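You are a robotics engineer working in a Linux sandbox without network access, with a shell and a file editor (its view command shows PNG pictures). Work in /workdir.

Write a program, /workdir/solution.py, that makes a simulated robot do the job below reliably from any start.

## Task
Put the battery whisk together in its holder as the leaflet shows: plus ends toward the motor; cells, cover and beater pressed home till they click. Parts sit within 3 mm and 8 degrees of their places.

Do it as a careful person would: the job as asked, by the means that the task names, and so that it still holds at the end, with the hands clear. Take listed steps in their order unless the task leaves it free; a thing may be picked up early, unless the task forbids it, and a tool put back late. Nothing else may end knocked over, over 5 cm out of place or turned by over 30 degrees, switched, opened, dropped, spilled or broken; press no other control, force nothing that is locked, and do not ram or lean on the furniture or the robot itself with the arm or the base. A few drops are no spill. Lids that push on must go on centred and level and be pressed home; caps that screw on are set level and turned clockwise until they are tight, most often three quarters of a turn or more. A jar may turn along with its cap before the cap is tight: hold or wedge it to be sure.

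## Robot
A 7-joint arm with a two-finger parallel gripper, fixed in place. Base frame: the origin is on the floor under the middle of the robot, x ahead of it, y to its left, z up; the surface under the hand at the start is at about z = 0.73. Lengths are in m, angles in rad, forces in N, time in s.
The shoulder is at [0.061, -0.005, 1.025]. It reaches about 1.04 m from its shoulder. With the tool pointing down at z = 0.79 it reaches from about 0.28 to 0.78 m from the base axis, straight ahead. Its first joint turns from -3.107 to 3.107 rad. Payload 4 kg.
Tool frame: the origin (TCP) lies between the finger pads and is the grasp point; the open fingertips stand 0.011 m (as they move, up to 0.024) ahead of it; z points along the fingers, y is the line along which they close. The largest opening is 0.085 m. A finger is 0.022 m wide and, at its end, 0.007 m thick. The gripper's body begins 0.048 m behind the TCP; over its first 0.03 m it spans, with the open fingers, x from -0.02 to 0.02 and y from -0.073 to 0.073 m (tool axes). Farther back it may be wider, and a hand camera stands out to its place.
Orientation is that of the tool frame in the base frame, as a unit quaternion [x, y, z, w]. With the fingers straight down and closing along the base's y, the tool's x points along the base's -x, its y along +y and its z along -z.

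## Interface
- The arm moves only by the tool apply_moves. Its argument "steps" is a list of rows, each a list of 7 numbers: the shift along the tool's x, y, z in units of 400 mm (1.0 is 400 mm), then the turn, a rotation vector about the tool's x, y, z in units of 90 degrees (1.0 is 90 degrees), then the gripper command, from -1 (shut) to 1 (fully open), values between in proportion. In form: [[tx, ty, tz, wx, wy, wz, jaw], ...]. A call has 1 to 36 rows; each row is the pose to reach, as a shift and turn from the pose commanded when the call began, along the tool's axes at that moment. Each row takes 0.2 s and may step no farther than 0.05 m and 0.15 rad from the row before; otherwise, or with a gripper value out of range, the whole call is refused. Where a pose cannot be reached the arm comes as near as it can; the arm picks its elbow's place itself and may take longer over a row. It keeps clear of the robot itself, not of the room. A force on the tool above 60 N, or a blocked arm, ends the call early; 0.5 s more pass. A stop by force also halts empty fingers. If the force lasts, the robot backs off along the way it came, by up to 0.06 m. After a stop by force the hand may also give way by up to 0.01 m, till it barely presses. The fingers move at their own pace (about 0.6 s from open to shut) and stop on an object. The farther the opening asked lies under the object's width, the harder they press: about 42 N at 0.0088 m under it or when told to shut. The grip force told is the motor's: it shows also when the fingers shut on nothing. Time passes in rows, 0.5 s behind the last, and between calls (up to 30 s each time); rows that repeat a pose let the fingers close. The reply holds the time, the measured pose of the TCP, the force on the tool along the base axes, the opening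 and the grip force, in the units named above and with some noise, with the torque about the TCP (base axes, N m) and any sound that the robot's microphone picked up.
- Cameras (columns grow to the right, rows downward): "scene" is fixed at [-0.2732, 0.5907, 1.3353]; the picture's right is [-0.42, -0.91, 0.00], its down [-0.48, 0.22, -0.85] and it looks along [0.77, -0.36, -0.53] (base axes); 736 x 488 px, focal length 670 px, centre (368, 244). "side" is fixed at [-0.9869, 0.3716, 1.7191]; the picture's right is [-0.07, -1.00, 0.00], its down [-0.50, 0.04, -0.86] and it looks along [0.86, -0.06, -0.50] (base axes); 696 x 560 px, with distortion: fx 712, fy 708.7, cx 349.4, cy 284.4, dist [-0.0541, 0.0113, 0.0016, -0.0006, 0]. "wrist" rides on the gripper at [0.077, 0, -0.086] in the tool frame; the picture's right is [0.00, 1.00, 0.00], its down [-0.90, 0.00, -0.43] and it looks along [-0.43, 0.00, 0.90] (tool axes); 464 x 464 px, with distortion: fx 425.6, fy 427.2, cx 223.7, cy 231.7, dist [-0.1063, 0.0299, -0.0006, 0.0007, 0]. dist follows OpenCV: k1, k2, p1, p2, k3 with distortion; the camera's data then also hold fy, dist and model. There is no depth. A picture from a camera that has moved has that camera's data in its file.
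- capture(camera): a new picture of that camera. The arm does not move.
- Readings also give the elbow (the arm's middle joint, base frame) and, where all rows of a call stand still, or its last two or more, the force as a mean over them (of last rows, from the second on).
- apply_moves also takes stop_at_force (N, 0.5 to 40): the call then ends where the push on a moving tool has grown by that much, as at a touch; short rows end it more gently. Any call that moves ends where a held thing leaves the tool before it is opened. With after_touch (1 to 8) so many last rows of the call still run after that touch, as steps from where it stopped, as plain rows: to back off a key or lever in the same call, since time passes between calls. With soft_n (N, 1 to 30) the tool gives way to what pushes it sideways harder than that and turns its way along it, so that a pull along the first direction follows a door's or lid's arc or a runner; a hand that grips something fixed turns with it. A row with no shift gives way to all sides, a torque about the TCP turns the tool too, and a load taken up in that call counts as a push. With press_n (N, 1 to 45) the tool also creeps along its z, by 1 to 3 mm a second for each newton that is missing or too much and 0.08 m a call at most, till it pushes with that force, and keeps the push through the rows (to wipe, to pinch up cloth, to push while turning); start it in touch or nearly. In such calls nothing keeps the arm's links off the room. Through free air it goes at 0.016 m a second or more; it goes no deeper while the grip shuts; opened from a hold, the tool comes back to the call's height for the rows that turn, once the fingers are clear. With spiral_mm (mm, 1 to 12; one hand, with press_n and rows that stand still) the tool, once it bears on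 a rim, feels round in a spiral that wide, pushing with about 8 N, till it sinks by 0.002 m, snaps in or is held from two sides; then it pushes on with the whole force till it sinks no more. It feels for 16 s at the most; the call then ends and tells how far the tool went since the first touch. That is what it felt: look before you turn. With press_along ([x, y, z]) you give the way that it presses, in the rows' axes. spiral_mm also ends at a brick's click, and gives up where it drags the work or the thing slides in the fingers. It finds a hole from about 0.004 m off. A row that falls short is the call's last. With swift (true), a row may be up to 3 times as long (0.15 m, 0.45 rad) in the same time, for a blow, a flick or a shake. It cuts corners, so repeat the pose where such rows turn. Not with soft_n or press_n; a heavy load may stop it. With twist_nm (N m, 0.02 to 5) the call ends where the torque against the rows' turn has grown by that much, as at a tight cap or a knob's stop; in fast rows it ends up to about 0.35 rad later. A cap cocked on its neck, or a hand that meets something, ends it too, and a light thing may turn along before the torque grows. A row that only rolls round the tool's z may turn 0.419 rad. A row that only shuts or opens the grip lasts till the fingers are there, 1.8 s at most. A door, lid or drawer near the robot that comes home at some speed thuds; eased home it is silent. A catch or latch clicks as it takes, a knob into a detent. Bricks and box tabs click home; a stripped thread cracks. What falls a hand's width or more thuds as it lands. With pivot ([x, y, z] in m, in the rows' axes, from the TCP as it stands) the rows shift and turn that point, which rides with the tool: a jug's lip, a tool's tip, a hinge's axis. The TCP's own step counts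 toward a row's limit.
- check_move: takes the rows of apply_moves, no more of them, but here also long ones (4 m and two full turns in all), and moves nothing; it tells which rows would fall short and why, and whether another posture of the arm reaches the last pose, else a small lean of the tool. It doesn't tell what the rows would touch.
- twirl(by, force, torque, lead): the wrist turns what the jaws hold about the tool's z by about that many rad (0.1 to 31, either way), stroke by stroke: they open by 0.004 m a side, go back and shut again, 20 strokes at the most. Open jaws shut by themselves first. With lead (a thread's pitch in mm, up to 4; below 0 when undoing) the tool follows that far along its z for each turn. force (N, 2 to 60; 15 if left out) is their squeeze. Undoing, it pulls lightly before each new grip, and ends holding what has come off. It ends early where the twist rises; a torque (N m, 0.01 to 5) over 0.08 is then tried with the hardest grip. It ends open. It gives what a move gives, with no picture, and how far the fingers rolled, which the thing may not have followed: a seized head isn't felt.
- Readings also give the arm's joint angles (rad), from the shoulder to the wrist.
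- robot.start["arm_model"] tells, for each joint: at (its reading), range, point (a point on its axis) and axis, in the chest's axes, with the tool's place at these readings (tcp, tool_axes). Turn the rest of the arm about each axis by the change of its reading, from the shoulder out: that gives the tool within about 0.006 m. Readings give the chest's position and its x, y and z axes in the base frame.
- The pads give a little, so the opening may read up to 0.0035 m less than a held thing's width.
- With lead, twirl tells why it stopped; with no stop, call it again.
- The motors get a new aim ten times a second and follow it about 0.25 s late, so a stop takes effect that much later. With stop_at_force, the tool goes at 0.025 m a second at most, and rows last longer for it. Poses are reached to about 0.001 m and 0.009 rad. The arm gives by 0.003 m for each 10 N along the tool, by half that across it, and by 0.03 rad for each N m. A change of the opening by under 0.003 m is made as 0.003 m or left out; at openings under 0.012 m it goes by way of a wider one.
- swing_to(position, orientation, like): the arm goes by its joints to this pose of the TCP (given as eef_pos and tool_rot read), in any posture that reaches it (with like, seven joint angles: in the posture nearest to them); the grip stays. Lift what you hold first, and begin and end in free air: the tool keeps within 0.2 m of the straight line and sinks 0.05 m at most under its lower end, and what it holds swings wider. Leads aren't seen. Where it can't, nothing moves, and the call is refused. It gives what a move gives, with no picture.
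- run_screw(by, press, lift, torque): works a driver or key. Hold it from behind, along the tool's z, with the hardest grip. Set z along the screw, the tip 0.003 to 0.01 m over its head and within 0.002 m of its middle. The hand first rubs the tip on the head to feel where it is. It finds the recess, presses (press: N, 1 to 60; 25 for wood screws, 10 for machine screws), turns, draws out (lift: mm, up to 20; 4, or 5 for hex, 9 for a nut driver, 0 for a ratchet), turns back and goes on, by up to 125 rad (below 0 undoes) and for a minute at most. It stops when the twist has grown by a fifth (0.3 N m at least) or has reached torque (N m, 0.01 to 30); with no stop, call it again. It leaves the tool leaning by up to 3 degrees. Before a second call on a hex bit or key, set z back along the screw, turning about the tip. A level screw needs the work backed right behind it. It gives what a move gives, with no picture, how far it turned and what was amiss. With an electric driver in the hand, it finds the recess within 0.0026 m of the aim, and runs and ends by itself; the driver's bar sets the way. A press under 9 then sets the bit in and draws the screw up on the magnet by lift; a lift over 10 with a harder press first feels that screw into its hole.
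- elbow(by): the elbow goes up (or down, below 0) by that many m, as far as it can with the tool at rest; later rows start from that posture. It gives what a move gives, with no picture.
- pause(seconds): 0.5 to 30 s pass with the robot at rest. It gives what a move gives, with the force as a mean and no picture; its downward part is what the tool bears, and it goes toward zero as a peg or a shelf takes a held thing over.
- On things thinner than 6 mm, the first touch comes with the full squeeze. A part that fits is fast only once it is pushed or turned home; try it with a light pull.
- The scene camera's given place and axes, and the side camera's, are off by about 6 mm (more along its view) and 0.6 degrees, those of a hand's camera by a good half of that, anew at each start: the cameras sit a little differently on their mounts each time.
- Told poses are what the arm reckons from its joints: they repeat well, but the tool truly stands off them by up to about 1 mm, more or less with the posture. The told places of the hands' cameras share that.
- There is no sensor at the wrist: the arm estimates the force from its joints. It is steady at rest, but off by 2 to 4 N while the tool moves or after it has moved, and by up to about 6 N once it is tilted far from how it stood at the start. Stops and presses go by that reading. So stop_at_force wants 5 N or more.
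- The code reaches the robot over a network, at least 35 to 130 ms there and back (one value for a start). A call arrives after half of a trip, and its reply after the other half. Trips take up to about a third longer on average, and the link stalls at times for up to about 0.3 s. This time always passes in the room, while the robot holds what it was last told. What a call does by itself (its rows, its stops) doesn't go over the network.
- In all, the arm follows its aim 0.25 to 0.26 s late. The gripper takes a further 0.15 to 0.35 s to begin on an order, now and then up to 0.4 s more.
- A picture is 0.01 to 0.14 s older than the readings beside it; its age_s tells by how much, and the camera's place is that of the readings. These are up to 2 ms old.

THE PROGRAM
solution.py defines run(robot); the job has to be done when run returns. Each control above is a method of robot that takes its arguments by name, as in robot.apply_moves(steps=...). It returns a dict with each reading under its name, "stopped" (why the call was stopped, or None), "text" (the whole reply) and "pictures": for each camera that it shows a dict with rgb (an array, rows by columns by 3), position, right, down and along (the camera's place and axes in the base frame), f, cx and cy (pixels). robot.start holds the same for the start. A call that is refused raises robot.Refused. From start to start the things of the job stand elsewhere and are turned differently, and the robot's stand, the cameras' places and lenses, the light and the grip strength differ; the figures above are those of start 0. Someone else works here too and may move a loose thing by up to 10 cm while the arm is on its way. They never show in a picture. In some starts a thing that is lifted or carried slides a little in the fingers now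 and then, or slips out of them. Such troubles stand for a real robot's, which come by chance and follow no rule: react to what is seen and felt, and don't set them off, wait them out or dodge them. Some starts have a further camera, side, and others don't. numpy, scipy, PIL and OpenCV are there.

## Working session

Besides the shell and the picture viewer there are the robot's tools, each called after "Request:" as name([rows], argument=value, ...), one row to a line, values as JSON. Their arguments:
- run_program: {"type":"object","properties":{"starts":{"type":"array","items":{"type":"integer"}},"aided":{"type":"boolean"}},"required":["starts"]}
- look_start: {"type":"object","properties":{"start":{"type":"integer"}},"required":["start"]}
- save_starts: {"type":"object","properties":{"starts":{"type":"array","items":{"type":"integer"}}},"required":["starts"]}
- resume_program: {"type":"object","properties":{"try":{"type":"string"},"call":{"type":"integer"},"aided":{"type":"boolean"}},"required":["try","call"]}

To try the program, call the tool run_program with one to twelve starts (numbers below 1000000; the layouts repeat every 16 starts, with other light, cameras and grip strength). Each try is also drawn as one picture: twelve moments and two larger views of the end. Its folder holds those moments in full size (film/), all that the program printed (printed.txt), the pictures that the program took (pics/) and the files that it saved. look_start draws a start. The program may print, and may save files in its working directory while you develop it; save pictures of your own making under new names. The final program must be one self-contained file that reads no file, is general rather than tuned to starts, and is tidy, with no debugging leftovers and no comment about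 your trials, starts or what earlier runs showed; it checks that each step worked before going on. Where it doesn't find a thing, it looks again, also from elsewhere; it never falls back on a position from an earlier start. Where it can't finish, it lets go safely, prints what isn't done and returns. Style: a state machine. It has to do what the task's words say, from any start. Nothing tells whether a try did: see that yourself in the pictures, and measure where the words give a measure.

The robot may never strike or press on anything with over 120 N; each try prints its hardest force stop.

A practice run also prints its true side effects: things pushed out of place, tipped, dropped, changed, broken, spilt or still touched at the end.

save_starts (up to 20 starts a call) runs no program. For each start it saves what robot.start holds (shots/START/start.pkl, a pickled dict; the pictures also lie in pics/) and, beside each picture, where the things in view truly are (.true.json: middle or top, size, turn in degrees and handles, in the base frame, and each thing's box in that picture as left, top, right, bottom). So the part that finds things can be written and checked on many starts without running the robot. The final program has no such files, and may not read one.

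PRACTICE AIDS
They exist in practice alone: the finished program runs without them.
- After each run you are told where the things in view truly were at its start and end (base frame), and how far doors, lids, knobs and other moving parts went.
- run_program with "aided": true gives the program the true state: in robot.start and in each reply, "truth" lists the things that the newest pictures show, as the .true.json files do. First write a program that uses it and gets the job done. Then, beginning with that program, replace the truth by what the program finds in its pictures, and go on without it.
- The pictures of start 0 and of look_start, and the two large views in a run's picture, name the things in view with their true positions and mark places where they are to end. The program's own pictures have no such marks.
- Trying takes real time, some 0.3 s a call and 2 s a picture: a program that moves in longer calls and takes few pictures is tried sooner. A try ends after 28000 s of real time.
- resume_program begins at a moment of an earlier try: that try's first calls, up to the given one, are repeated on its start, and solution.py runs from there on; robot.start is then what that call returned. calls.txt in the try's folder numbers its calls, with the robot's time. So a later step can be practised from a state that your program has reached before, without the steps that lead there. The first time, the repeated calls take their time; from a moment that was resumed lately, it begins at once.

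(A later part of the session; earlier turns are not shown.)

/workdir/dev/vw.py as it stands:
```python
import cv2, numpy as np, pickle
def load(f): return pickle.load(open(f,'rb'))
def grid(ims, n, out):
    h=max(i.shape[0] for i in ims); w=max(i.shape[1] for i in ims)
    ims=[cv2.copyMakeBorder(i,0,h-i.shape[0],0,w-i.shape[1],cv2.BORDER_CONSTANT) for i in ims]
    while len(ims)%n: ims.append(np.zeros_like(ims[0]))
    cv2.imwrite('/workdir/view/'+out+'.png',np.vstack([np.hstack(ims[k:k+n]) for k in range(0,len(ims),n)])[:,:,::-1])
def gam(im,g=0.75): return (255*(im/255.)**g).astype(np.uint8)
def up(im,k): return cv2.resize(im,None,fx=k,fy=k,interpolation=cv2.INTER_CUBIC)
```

View /workdir/view/fing.png

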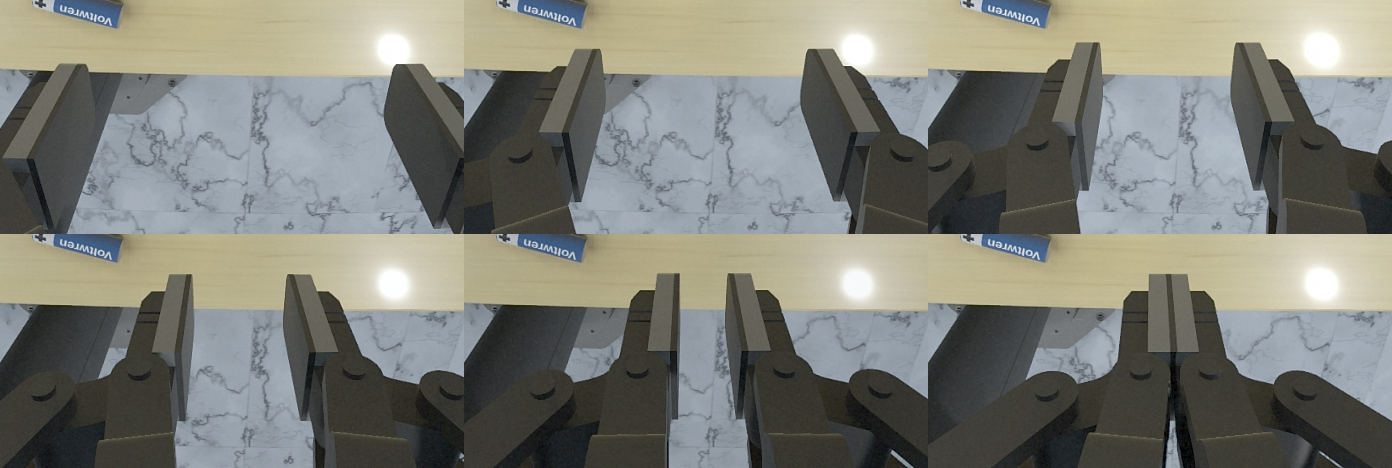

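View /workdir/view/hand.png

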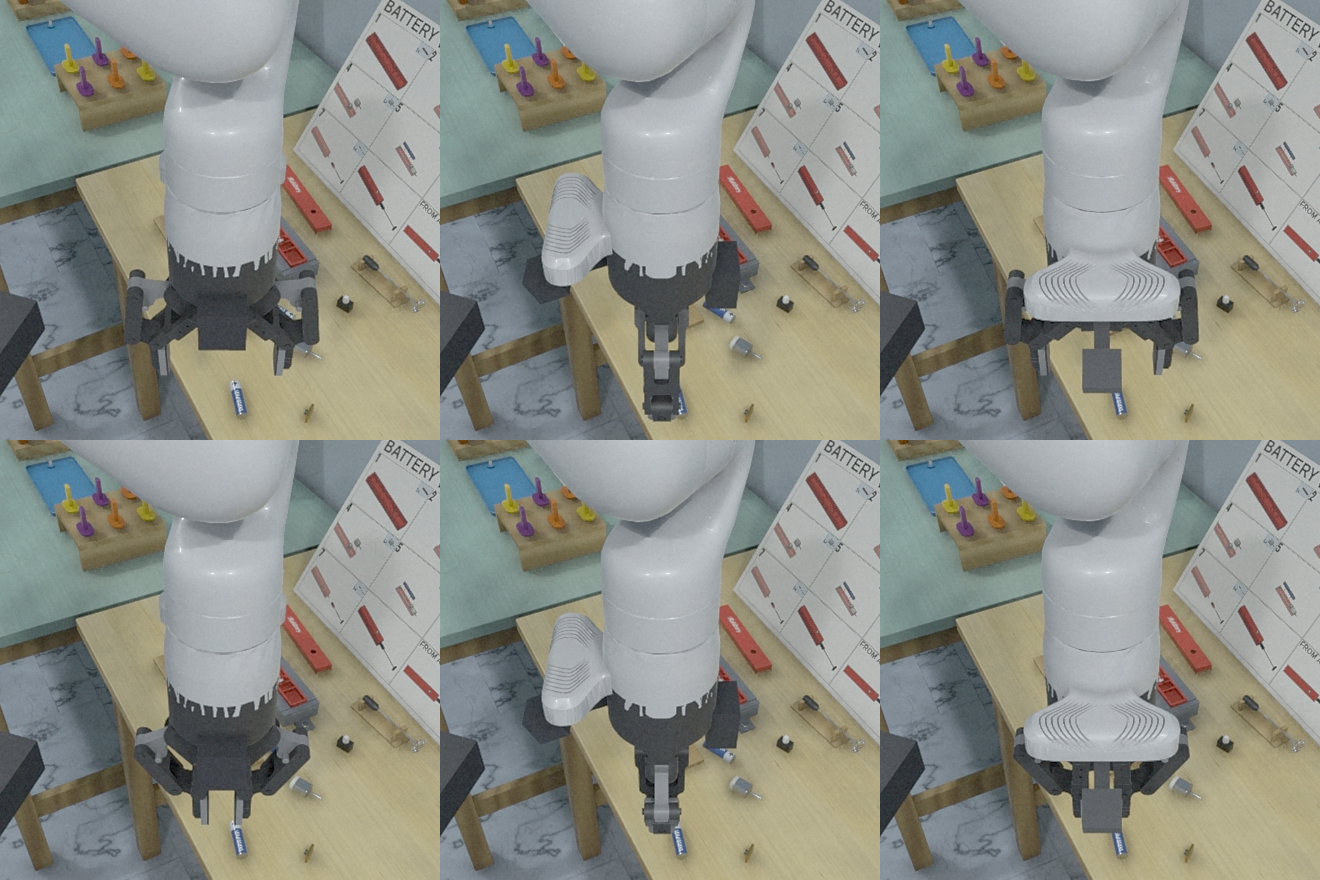

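View /workdir/view/parts.png

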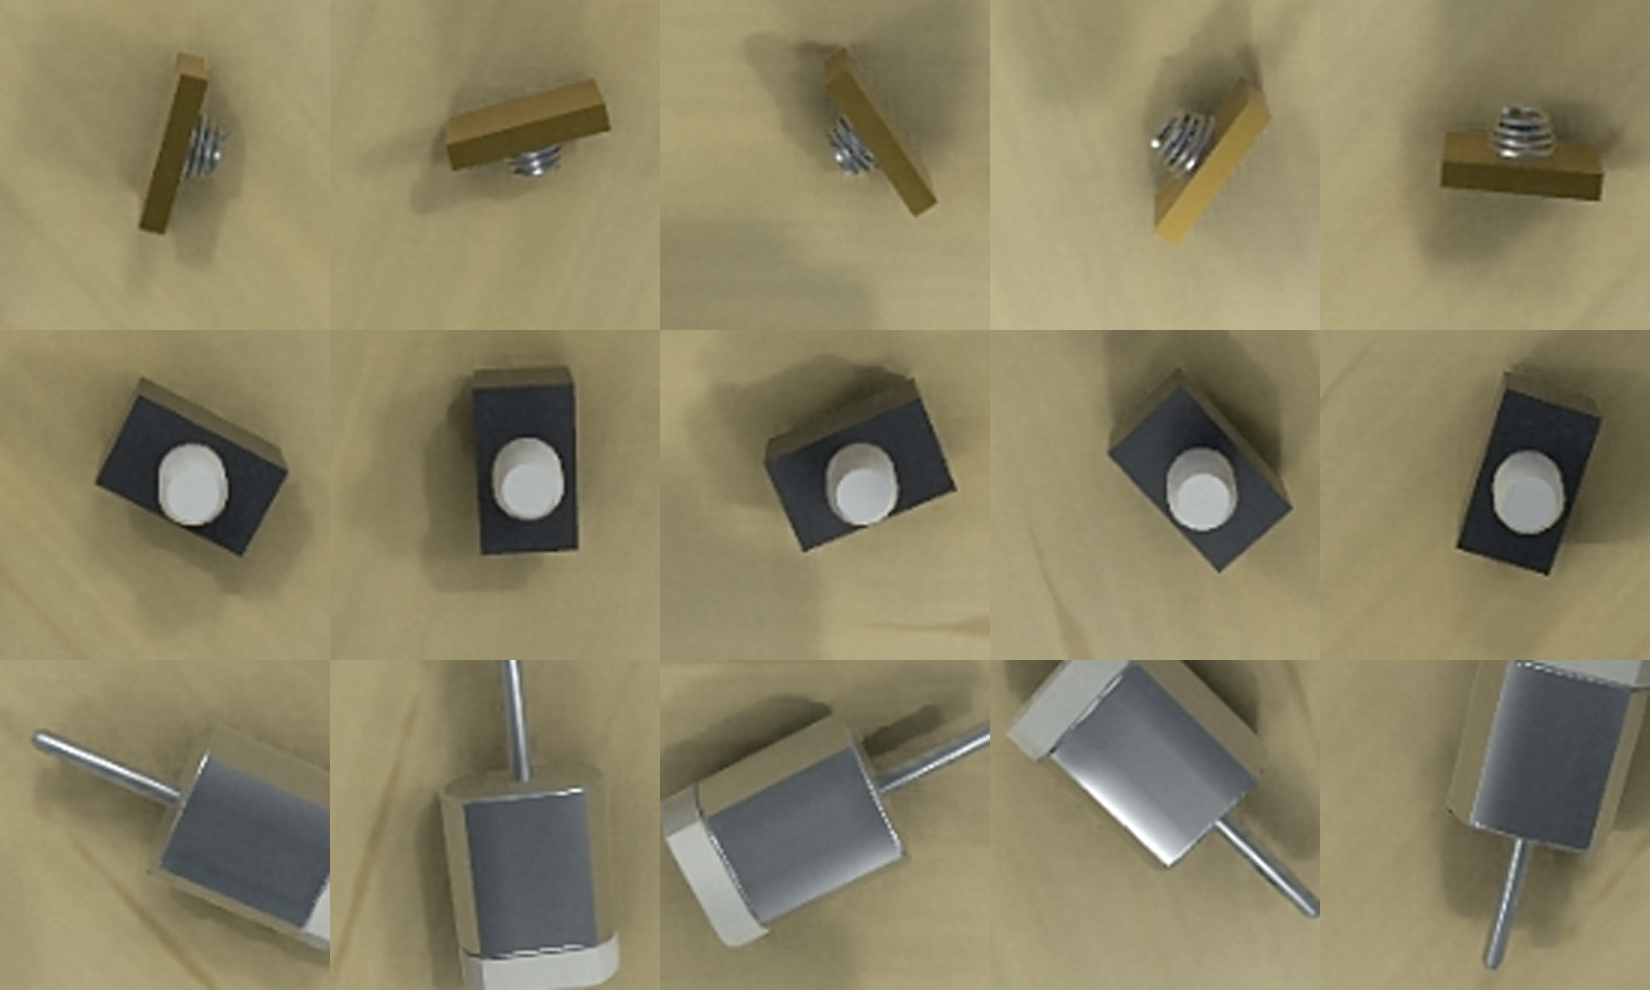

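```bash
cd /workdir/runs/005_start7; /workdir/py -c "
from vw import *
grid([up(gam(load(f'cell_{k}.pkl')['pic']['rgb'][60:230,140:310]),2) for k in range(5)]+[cv2.resize(gam(load(f'{n}_{k}.pkl')['pic']['rgb'][0:300,74:374]),(340,340),interpolation=cv2.INTER_CUBIC) for n in ('beater','cover') for k in range(5)],5,'parts')
grid([up(gam(load(f'holder_{k}.pkl')['pic']['rgb'][70:370,82:382]),2) for k in (1,2,7,8)],2,'holder')
"
```

```text
(no output)
```

View /workdir/view/parts.png

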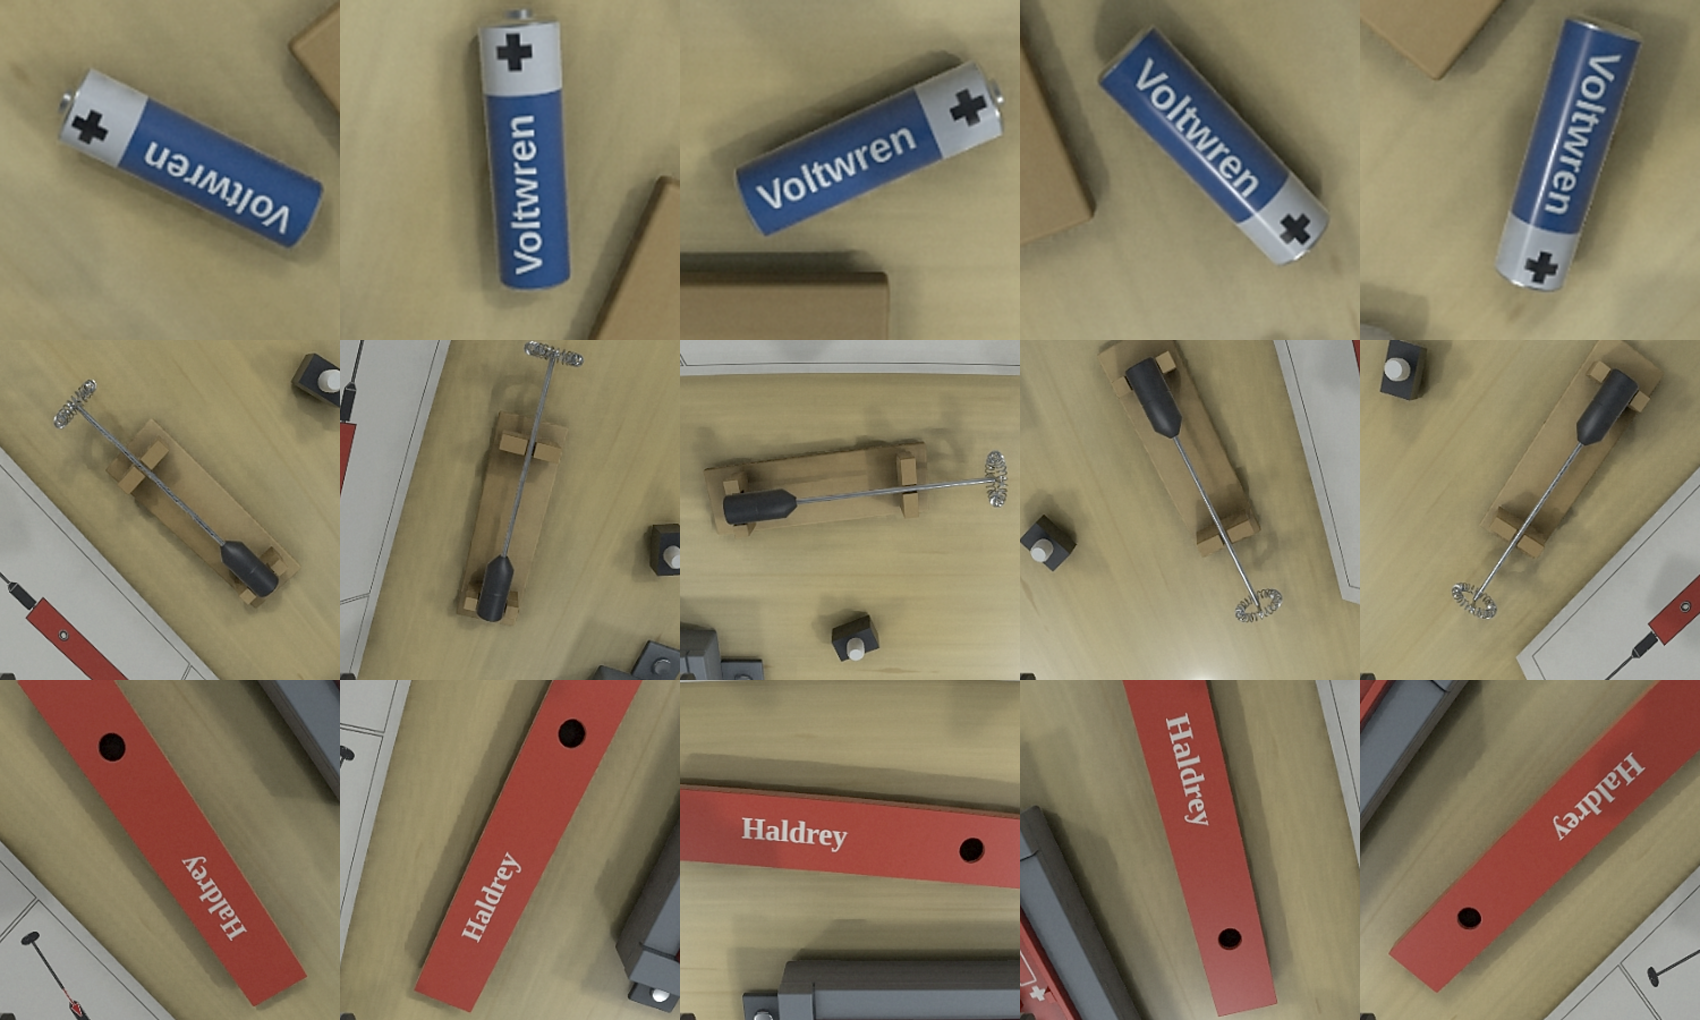

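View /workdir/view/holder.png

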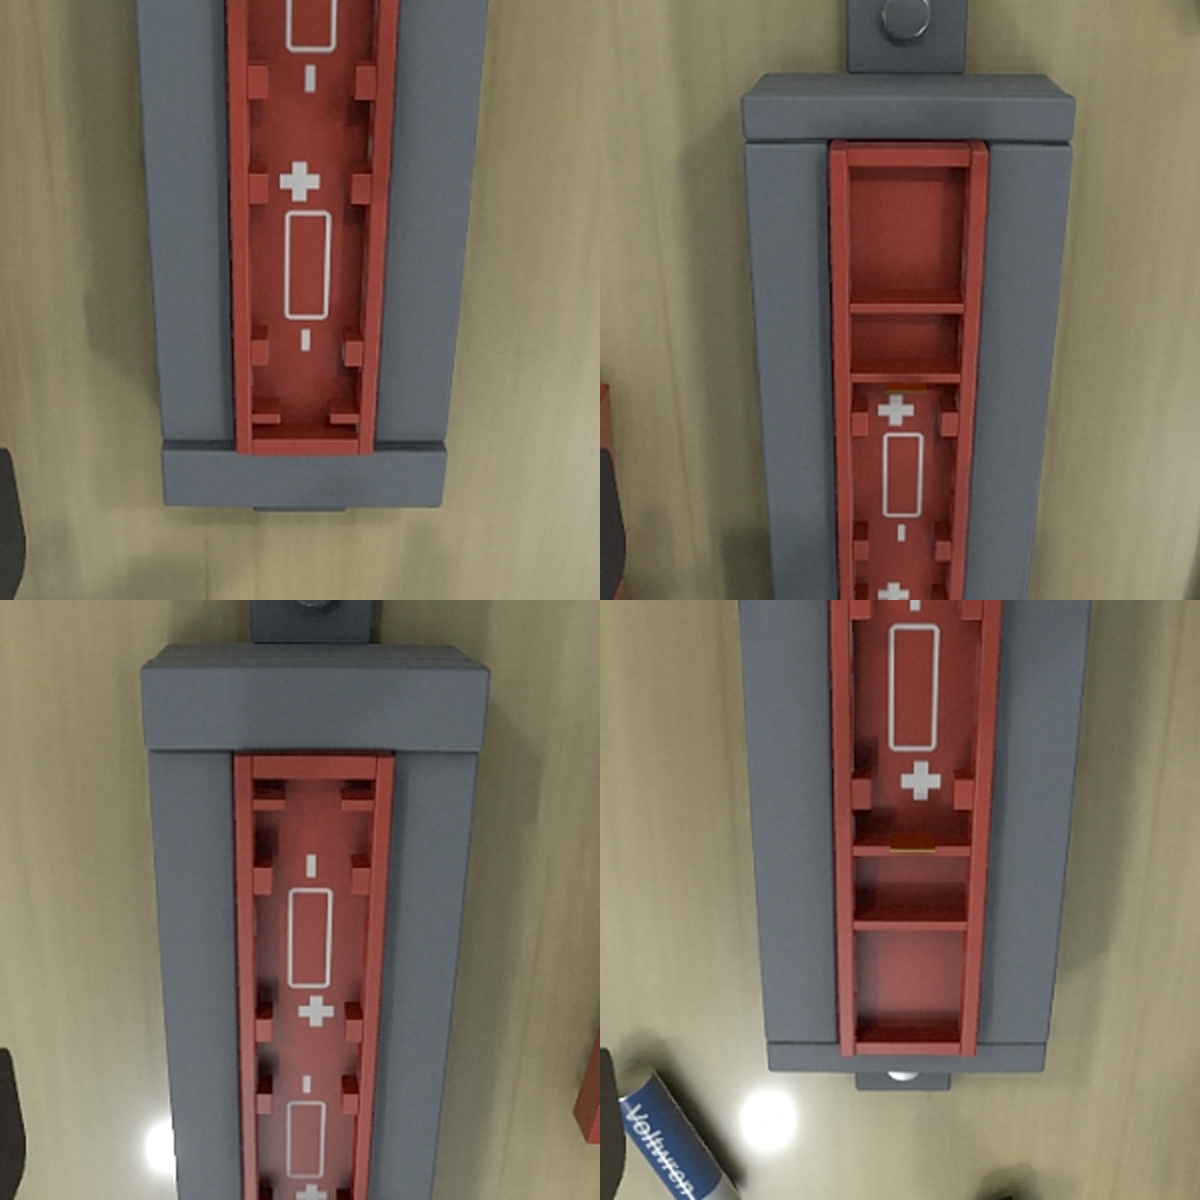

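```bash
cd /workdir; cat > dev/v0.py <<'E'
import numpy as np, math, cv2, pickle
from scipy.spatial.transform import Rotation as Rot
np.set_printoptions(precision=4, suppress=True, linewidth=160)
def rotv(v): return cv2.Rodrigues(np.asarray(v, float))[0]
def hd(a): return np.array([math.cos(a), math.sin(a), 0.0])
def rz(a): return rotv([0,0,a])
class View:
    def __init__(s, pic, corr=np.zeros(6)):
        s.rgb = pic['rgb']; s.img = pic['rgb'].astype(np.float32)
        U,_,V = np.linalg.svd(np.column_stack([pic['right'], pic['down'], pic['along']]))
        s.R0 = U@V; s.C0 = np.array(pic['position'], float)
        s.f = np.array([pic['f'], pic.get('fy', pic['f'])]); s.c = np.array([pic['cx'], pic['cy']])
        s.k = np.array(pic.get('dist', [0]*5), float)
        s.set(corr)
    def set(s, corr):
        s.C = s.C0 + s.R0 @ corr[:3]; s.R = s.R0 @ rotv(corr[3:6])
    def proj(s, P):
        q = (P - s.C) @ s.R
        x, y = q[..., 0] / q[..., 2], q[..., 1] / q[..., 2]
        r2 = np.minimum(x * x + y * y, 1.5); k1, k2, p1, p2, k3 = s.k
        g = 1 + r2 * (k1 + r2 * (k2 + r2 * k3))
        return np.stack([x * g + 2 * p1 * x * y + p2 * (r2 + 2 * x * x), y * g + p1 * (r2 + 2 * y * y) + 2 * p2 * x * y], -1) * s.f + s.c
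    def rays(s, px):
        K = np.array([[s.f[0],0,s.c[0]],[0,s.f[1],s.c[1]],[0,0,1]])
        n = cv2.undistortPoints(np.asarray(px,float).reshape(-1,1,2), K, s.k).reshape(-1,2)
        return np.column_stack([n, np.ones(len(n))]) @ s.R.T
    def onz(s, px, z):
        d = s.rays(px); return s.C + d * ((z - s.C[2]) / d[:, 2])[:, None]
    def sample(s, px, interp=cv2.INTER_LINEAR):
        px = px.astype(np.float32)
        return cv2.remap(s.img, px[..., 0], px[..., 1], interp)
    def ortho(s, c, R, us, vs):
        U, V = np.meshgrid(us, vs)
        return s.sample(s.proj(c + U[..., None] * R[:, 0] + V[..., None] * R[:, 1]), cv2.INTER_CUBIC)
E
cat > dev/t1.py <<'E'
from v0 import *; from vw import *
from scipy.optimize import least_squares
D='/workdir/runs/005_start7/'
V=[View(load(D+f'holder_{k}.pkl')['pic']) for k in range(15)]
c=np.array([0.439,0.445,0.7545]); R=rz(math.radians(-45))
# align the floor decals between views: unknown camera correction and floor height
us=np.arange(-0.06,0.035,0.0003); vs=np.arange(-0.005,0.005,0.0003)
def pat(v,z):
    o=v.ortho(np.array([c[0],c[1],z]),R,us,vs)
    return o
def feat(v,z,sig):
    U,W=np.meshgrid(us,vs); P=np.array([c[0],c[1],z])+U[...,None]*R[:,0]+W[...,None]*R[:,1]
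    px=v.proj(P); ok=(px>4).all(-1)&(px<459).all(-1)
    g=cv2.GaussianBlur(v.img[...,1],(0,0),sig)-cv2.GaussianBlur(v.img[...,1],(0,0),sig*3)
    from scipy.ndimage import map_coordinates
    return map_coordinates(g,[px[...,1],px[...,0]],order=1),ok
x=np.zeros(7)
for sig in (4,2.5,1.5,1):
    for v in V: v.set(x[:6])
    oks=[feat(v,c[2]+x[6],sig)[1] for v in V]
    def res(x):
        F=[]
        for v in V: v.set(x[:6]); F.append(feat(v,c[2]+x[6],sig)[0])
        F=np.array(F); O=np.array(oks); F=F*O; F/=np.sqrt((F**2).sum((1,2))/O.sum((1,2)))[:,None,None]
        m=F.sum(0)/O.sum(0)
        return np.concatenate([((F-m)*O)[:,::2,::2].ravel(),x[:3]/0.003,x[3:6]/0.006])
    r=least_squares(res,x,x_scale=[1e-3]*3+[5e-3]*3+[1e-3],diff_step=None,method='lm',max_nfev=80) ; x=r.x; print(sig,x*1000,r.cost)
np.save('/workdir/dev/corr7.npy',x)
E
./py dev/t1.py; ./py - <<'E'
from v0 import *
for i in range(16):
    d=pickle.load(open(f'/workdir/shots/{i}/start.pkl','rb')); v=View(d['pictures']['wrist']); m=d['arm_model']
    Rt=np.array(m['tool_axes']).T; 
    if i<5: print(Rt.T@(v.C-d['eef_pos']), (Rt.T@v.R).T.ravel())
E
```

```text
4 [-5.2334 -1.1859  7.0897 -2.9238  3.7829 -1.0822 -5.6173] 1677.8450433076337
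2.5 [-5.2371 -0.3565  6.04   -1.6563  3.775  -0.6044 -4.3376] 1711.1195613351413
1.5 [-5.2457 -0.1435  5.7207 -1.6992  3.8699 -0.3829 -3.8703] 1912.891193493193
1 [-5.2587 -0.3427  6.1166 -1.8359  3.9452 -0.3768 -4.2811] 2101.0695278926232
[ 0.0754 -0.0003 -0.0855] [ 0.0016  1.      0.0001 -0.9032  0.0015 -0.4293 -0.4293  0.0006  0.9032]
[ 0.077  -0.0011 -0.0859] [ 0.0002  1.     -0.0009 -0.9024 -0.0002 -0.4309 -0.4309  0.0009  0.9024]
[ 0.0766  0.001  -0.086 ] [ 0.0003  1.      0.0009 -0.9028  0.0007 -0.43   -0.43   -0.0007  0.9028]
[ 0.0769  0.0016 -0.0857] [-0.0006  1.     -0.0016 -0.9025 -0.0013 -0.4307 -0.4307  0.0012  0.9025]
[ 0.0764  0.0012 -0.0855] [ 0.0002  1.      0.0005 -0.9028  0.0004 -0.4301 -0.4301 -0.0003  0.9028]
```

```bash
cd /workdir; ./py - <<'E'
from v0 import *; from vw import *; from kin import Kin
D='/workdir/runs/005_start7/'
st=load('/workdir/shots/7/start.pkl'); K=Kin(st)
v=View(st['pictures']['wrist']); Rt=np.array(st['arm_model']['tool_axes']).T; print(Rt.T@(v.C-st['eef_pos']), (Rt.T@v.R).T.ravel())
for n in [f'holder_{k}' for k in range(15)]+['fing_85','fing_60','fing_0']:
    d=load(D+n+'.pkl'); v=View(d['pic']); p,R,_,_=K.fk(d['j']); Rq=Rot.from_quat(d['q']).as_matrix()
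    print(n,1000*Rq.T@(v.C-d['p']), 1000*Rot.from_matrix(Rq.T@v.R@np.array([[0,1,0],[-0.9028,0,-0.4301],[-0.4301,0,0.9028]])).as_rotvec(), 1000*(p-d['p']), 1000*Rot.from_matrix(Rq.T@R).as_rotvec())
E
```

```text
[ 0.0769  0.0008 -0.0858] [-0.0007  1.     -0.0002 -0.9027 -0.0007 -0.4303 -0.4303 -0.0001  0.9027]
holder_0 [ 76.5404  -0.7885 -85.8596] [ 1.532  -2.3725 -0.8918] [ 0.5261 -0.1936 -0.1601] [ 0.1609 -0.5104 -1.0985]
holder_1 [ 76.543   -0.7305 -85.9598] [ 1.5542 -1.9228  0.986 ] [-0.0142  0.0422  0.2752] [ 0.8494 -1.8556 -0.1981]
holder_2 [ 76.0328  -0.2594 -85.8594] [ 0.6342 -0.4091  1.0849] [ 0.169  -0.4913 -0.3083] [0.037  0.1462 0.7821]
holder_3 [ 77.3817  -0.6555 -85.8186] [1.2002 0.9078 0.9041] [ 0.2403 -0.7145 -0.2171] [0.393  0.4776 0.2243]
holder_4 [ 77.2392  -0.2316 -85.8176] [1.2742 0.7373 1.7705] [ 0.256  -0.3524  0.1315] [0.8926 1.0937 1.3605]
holder_5 [ 77.5897  -1.0965 -85.8578] [-0.363   0.3173  1.6326] [ 0.0865 -0.7371 -0.3677] [-0.3212 -1.502   1.786 ]
holder_6 [ 77.3397   0.5139 -85.5427] [1.1891 0.2686 0.8718] [-0.2334 -0.1649 -0.6682] [ 1.6002  0.4425 -0.4437]
holder_7 [ 77.2906   0.4316 -85.5598] [-0.9777 -1.0068  1.4686] [-0.431  -0.9776 -0.323 ] [ 0.902  -1.3311 -0.3458]
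holder_8 [ 77.8504   0.6624 -85.8   ] [ 0.2221 -1.6723  1.5287] [-0.1573  0.3704  0.0029] [-0.0459 -0.7369 -0.753 ]
holder_9 [ 76.4971   0.6307 -85.865 ] [0.7907 0.976  0.4144] [0.3582 0.0145 0.2029] [ 0.4981  0.3215 -0.3981]
holder_10 [ 76.877    1.0553 -86.0465] [-0.0992 -1.1834  0.2344] [ 0.3282 -0.3157  0.0844] [ 1.9815 -1.0486 -0.0591]
holder_11 [ 76.7778   1.1182 -85.6514] [ 1.2569 -0.8594  0.932 ] [-0.2479 -0.4232  0.1485] [ 1.4088 -0.1644 -0.9014]
holder_12 [ 76.1527   0.1272 -85.6155] [-0.1489  0.0489  0.4835] [-0.3356  0.2288  0.3942] [-0.9235 -1.357   0.9561]
holder_13 [ 76.0573   0.183  -85.6736] [-0.8295 -2.783   0.6533] [-0.3484  0.5241 -0.0881] [-0.7471 -2.1814 -2.1527]
holder_14 [ 75.6901   0.2199 -85.6905] [0.9122 0.8704 1.0324] [ 0.1339 -0.3921  0.0706] [0.054  0.8254 1.0892]
fing_85 [ 77.4855  -0.6325 -85.8231] [-0.1074  0.4626  1.4037] [-0.0053  0.1287  0.1916] [-0.4243  0.7017  1.3955]
fing_60 [ 77.4855  -0.6325 -85.8231] [-0.0749  0.3864  1.4193] [-0.0053  0.1287  0.1916] [-0.4243  0.7017  1.3955]
fing_0 [ 77.4855  -0.6325 -85.8231] [-0.1074  0.4626  1.4037] [-0.0053  0.1287  0.1916] [-0.4243  0.7017  1.3955]
```

```bash
cd /workdir; cat > dev/t2.py <<'E'
from v0 import *; from vw import *
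D='/workdir/runs/005_start7/'
x=np.load('/workdir/dev/corr7.npy')
V=[View(load(D+f'holder_{k}.pkl')['pic'],x[:6]) for k in range(15)]
R=rz(math.radians(-45)); zf=0.7545+x[6]
s=0.00015
us=np.arange(-0.12,0.115,s); vs=np.arange(0.035,-0.035,-s)
out=[]
for dz in (0.0,0.0045,0.008):
    acc=0;w=0
    for v in V:
        o=v.ortho(np.array([0.439,0.445,zf+dz]),R,us,vs); ok=(o.sum(-1)>0)[...,None]
        acc=acc+o*ok; w=w+ok
    im=gam(np.clip(acc/w,0,255),0.6).copy()
    for m in range(-120,115,10):
        X=int((m/1000-us[0])/s); cv2.line(im,(X,0),(X,12),(0,0,0)); cv2.putText(im,str(m),(X-12,26),0,0.4,(0,0,0))
    for m in range(-30,35,10):
        Y=int((vs[0]-m/1000)/s); cv2.line(im,(0,Y),(12,Y),(0,0,0)); cv2.putText(im,str(m),(14,Y+4),0,0.4,(0,0,0))
    out.append(im)
grid(out,1,'o')
E
./py dev/t2.py
```

```text
(no output)
```

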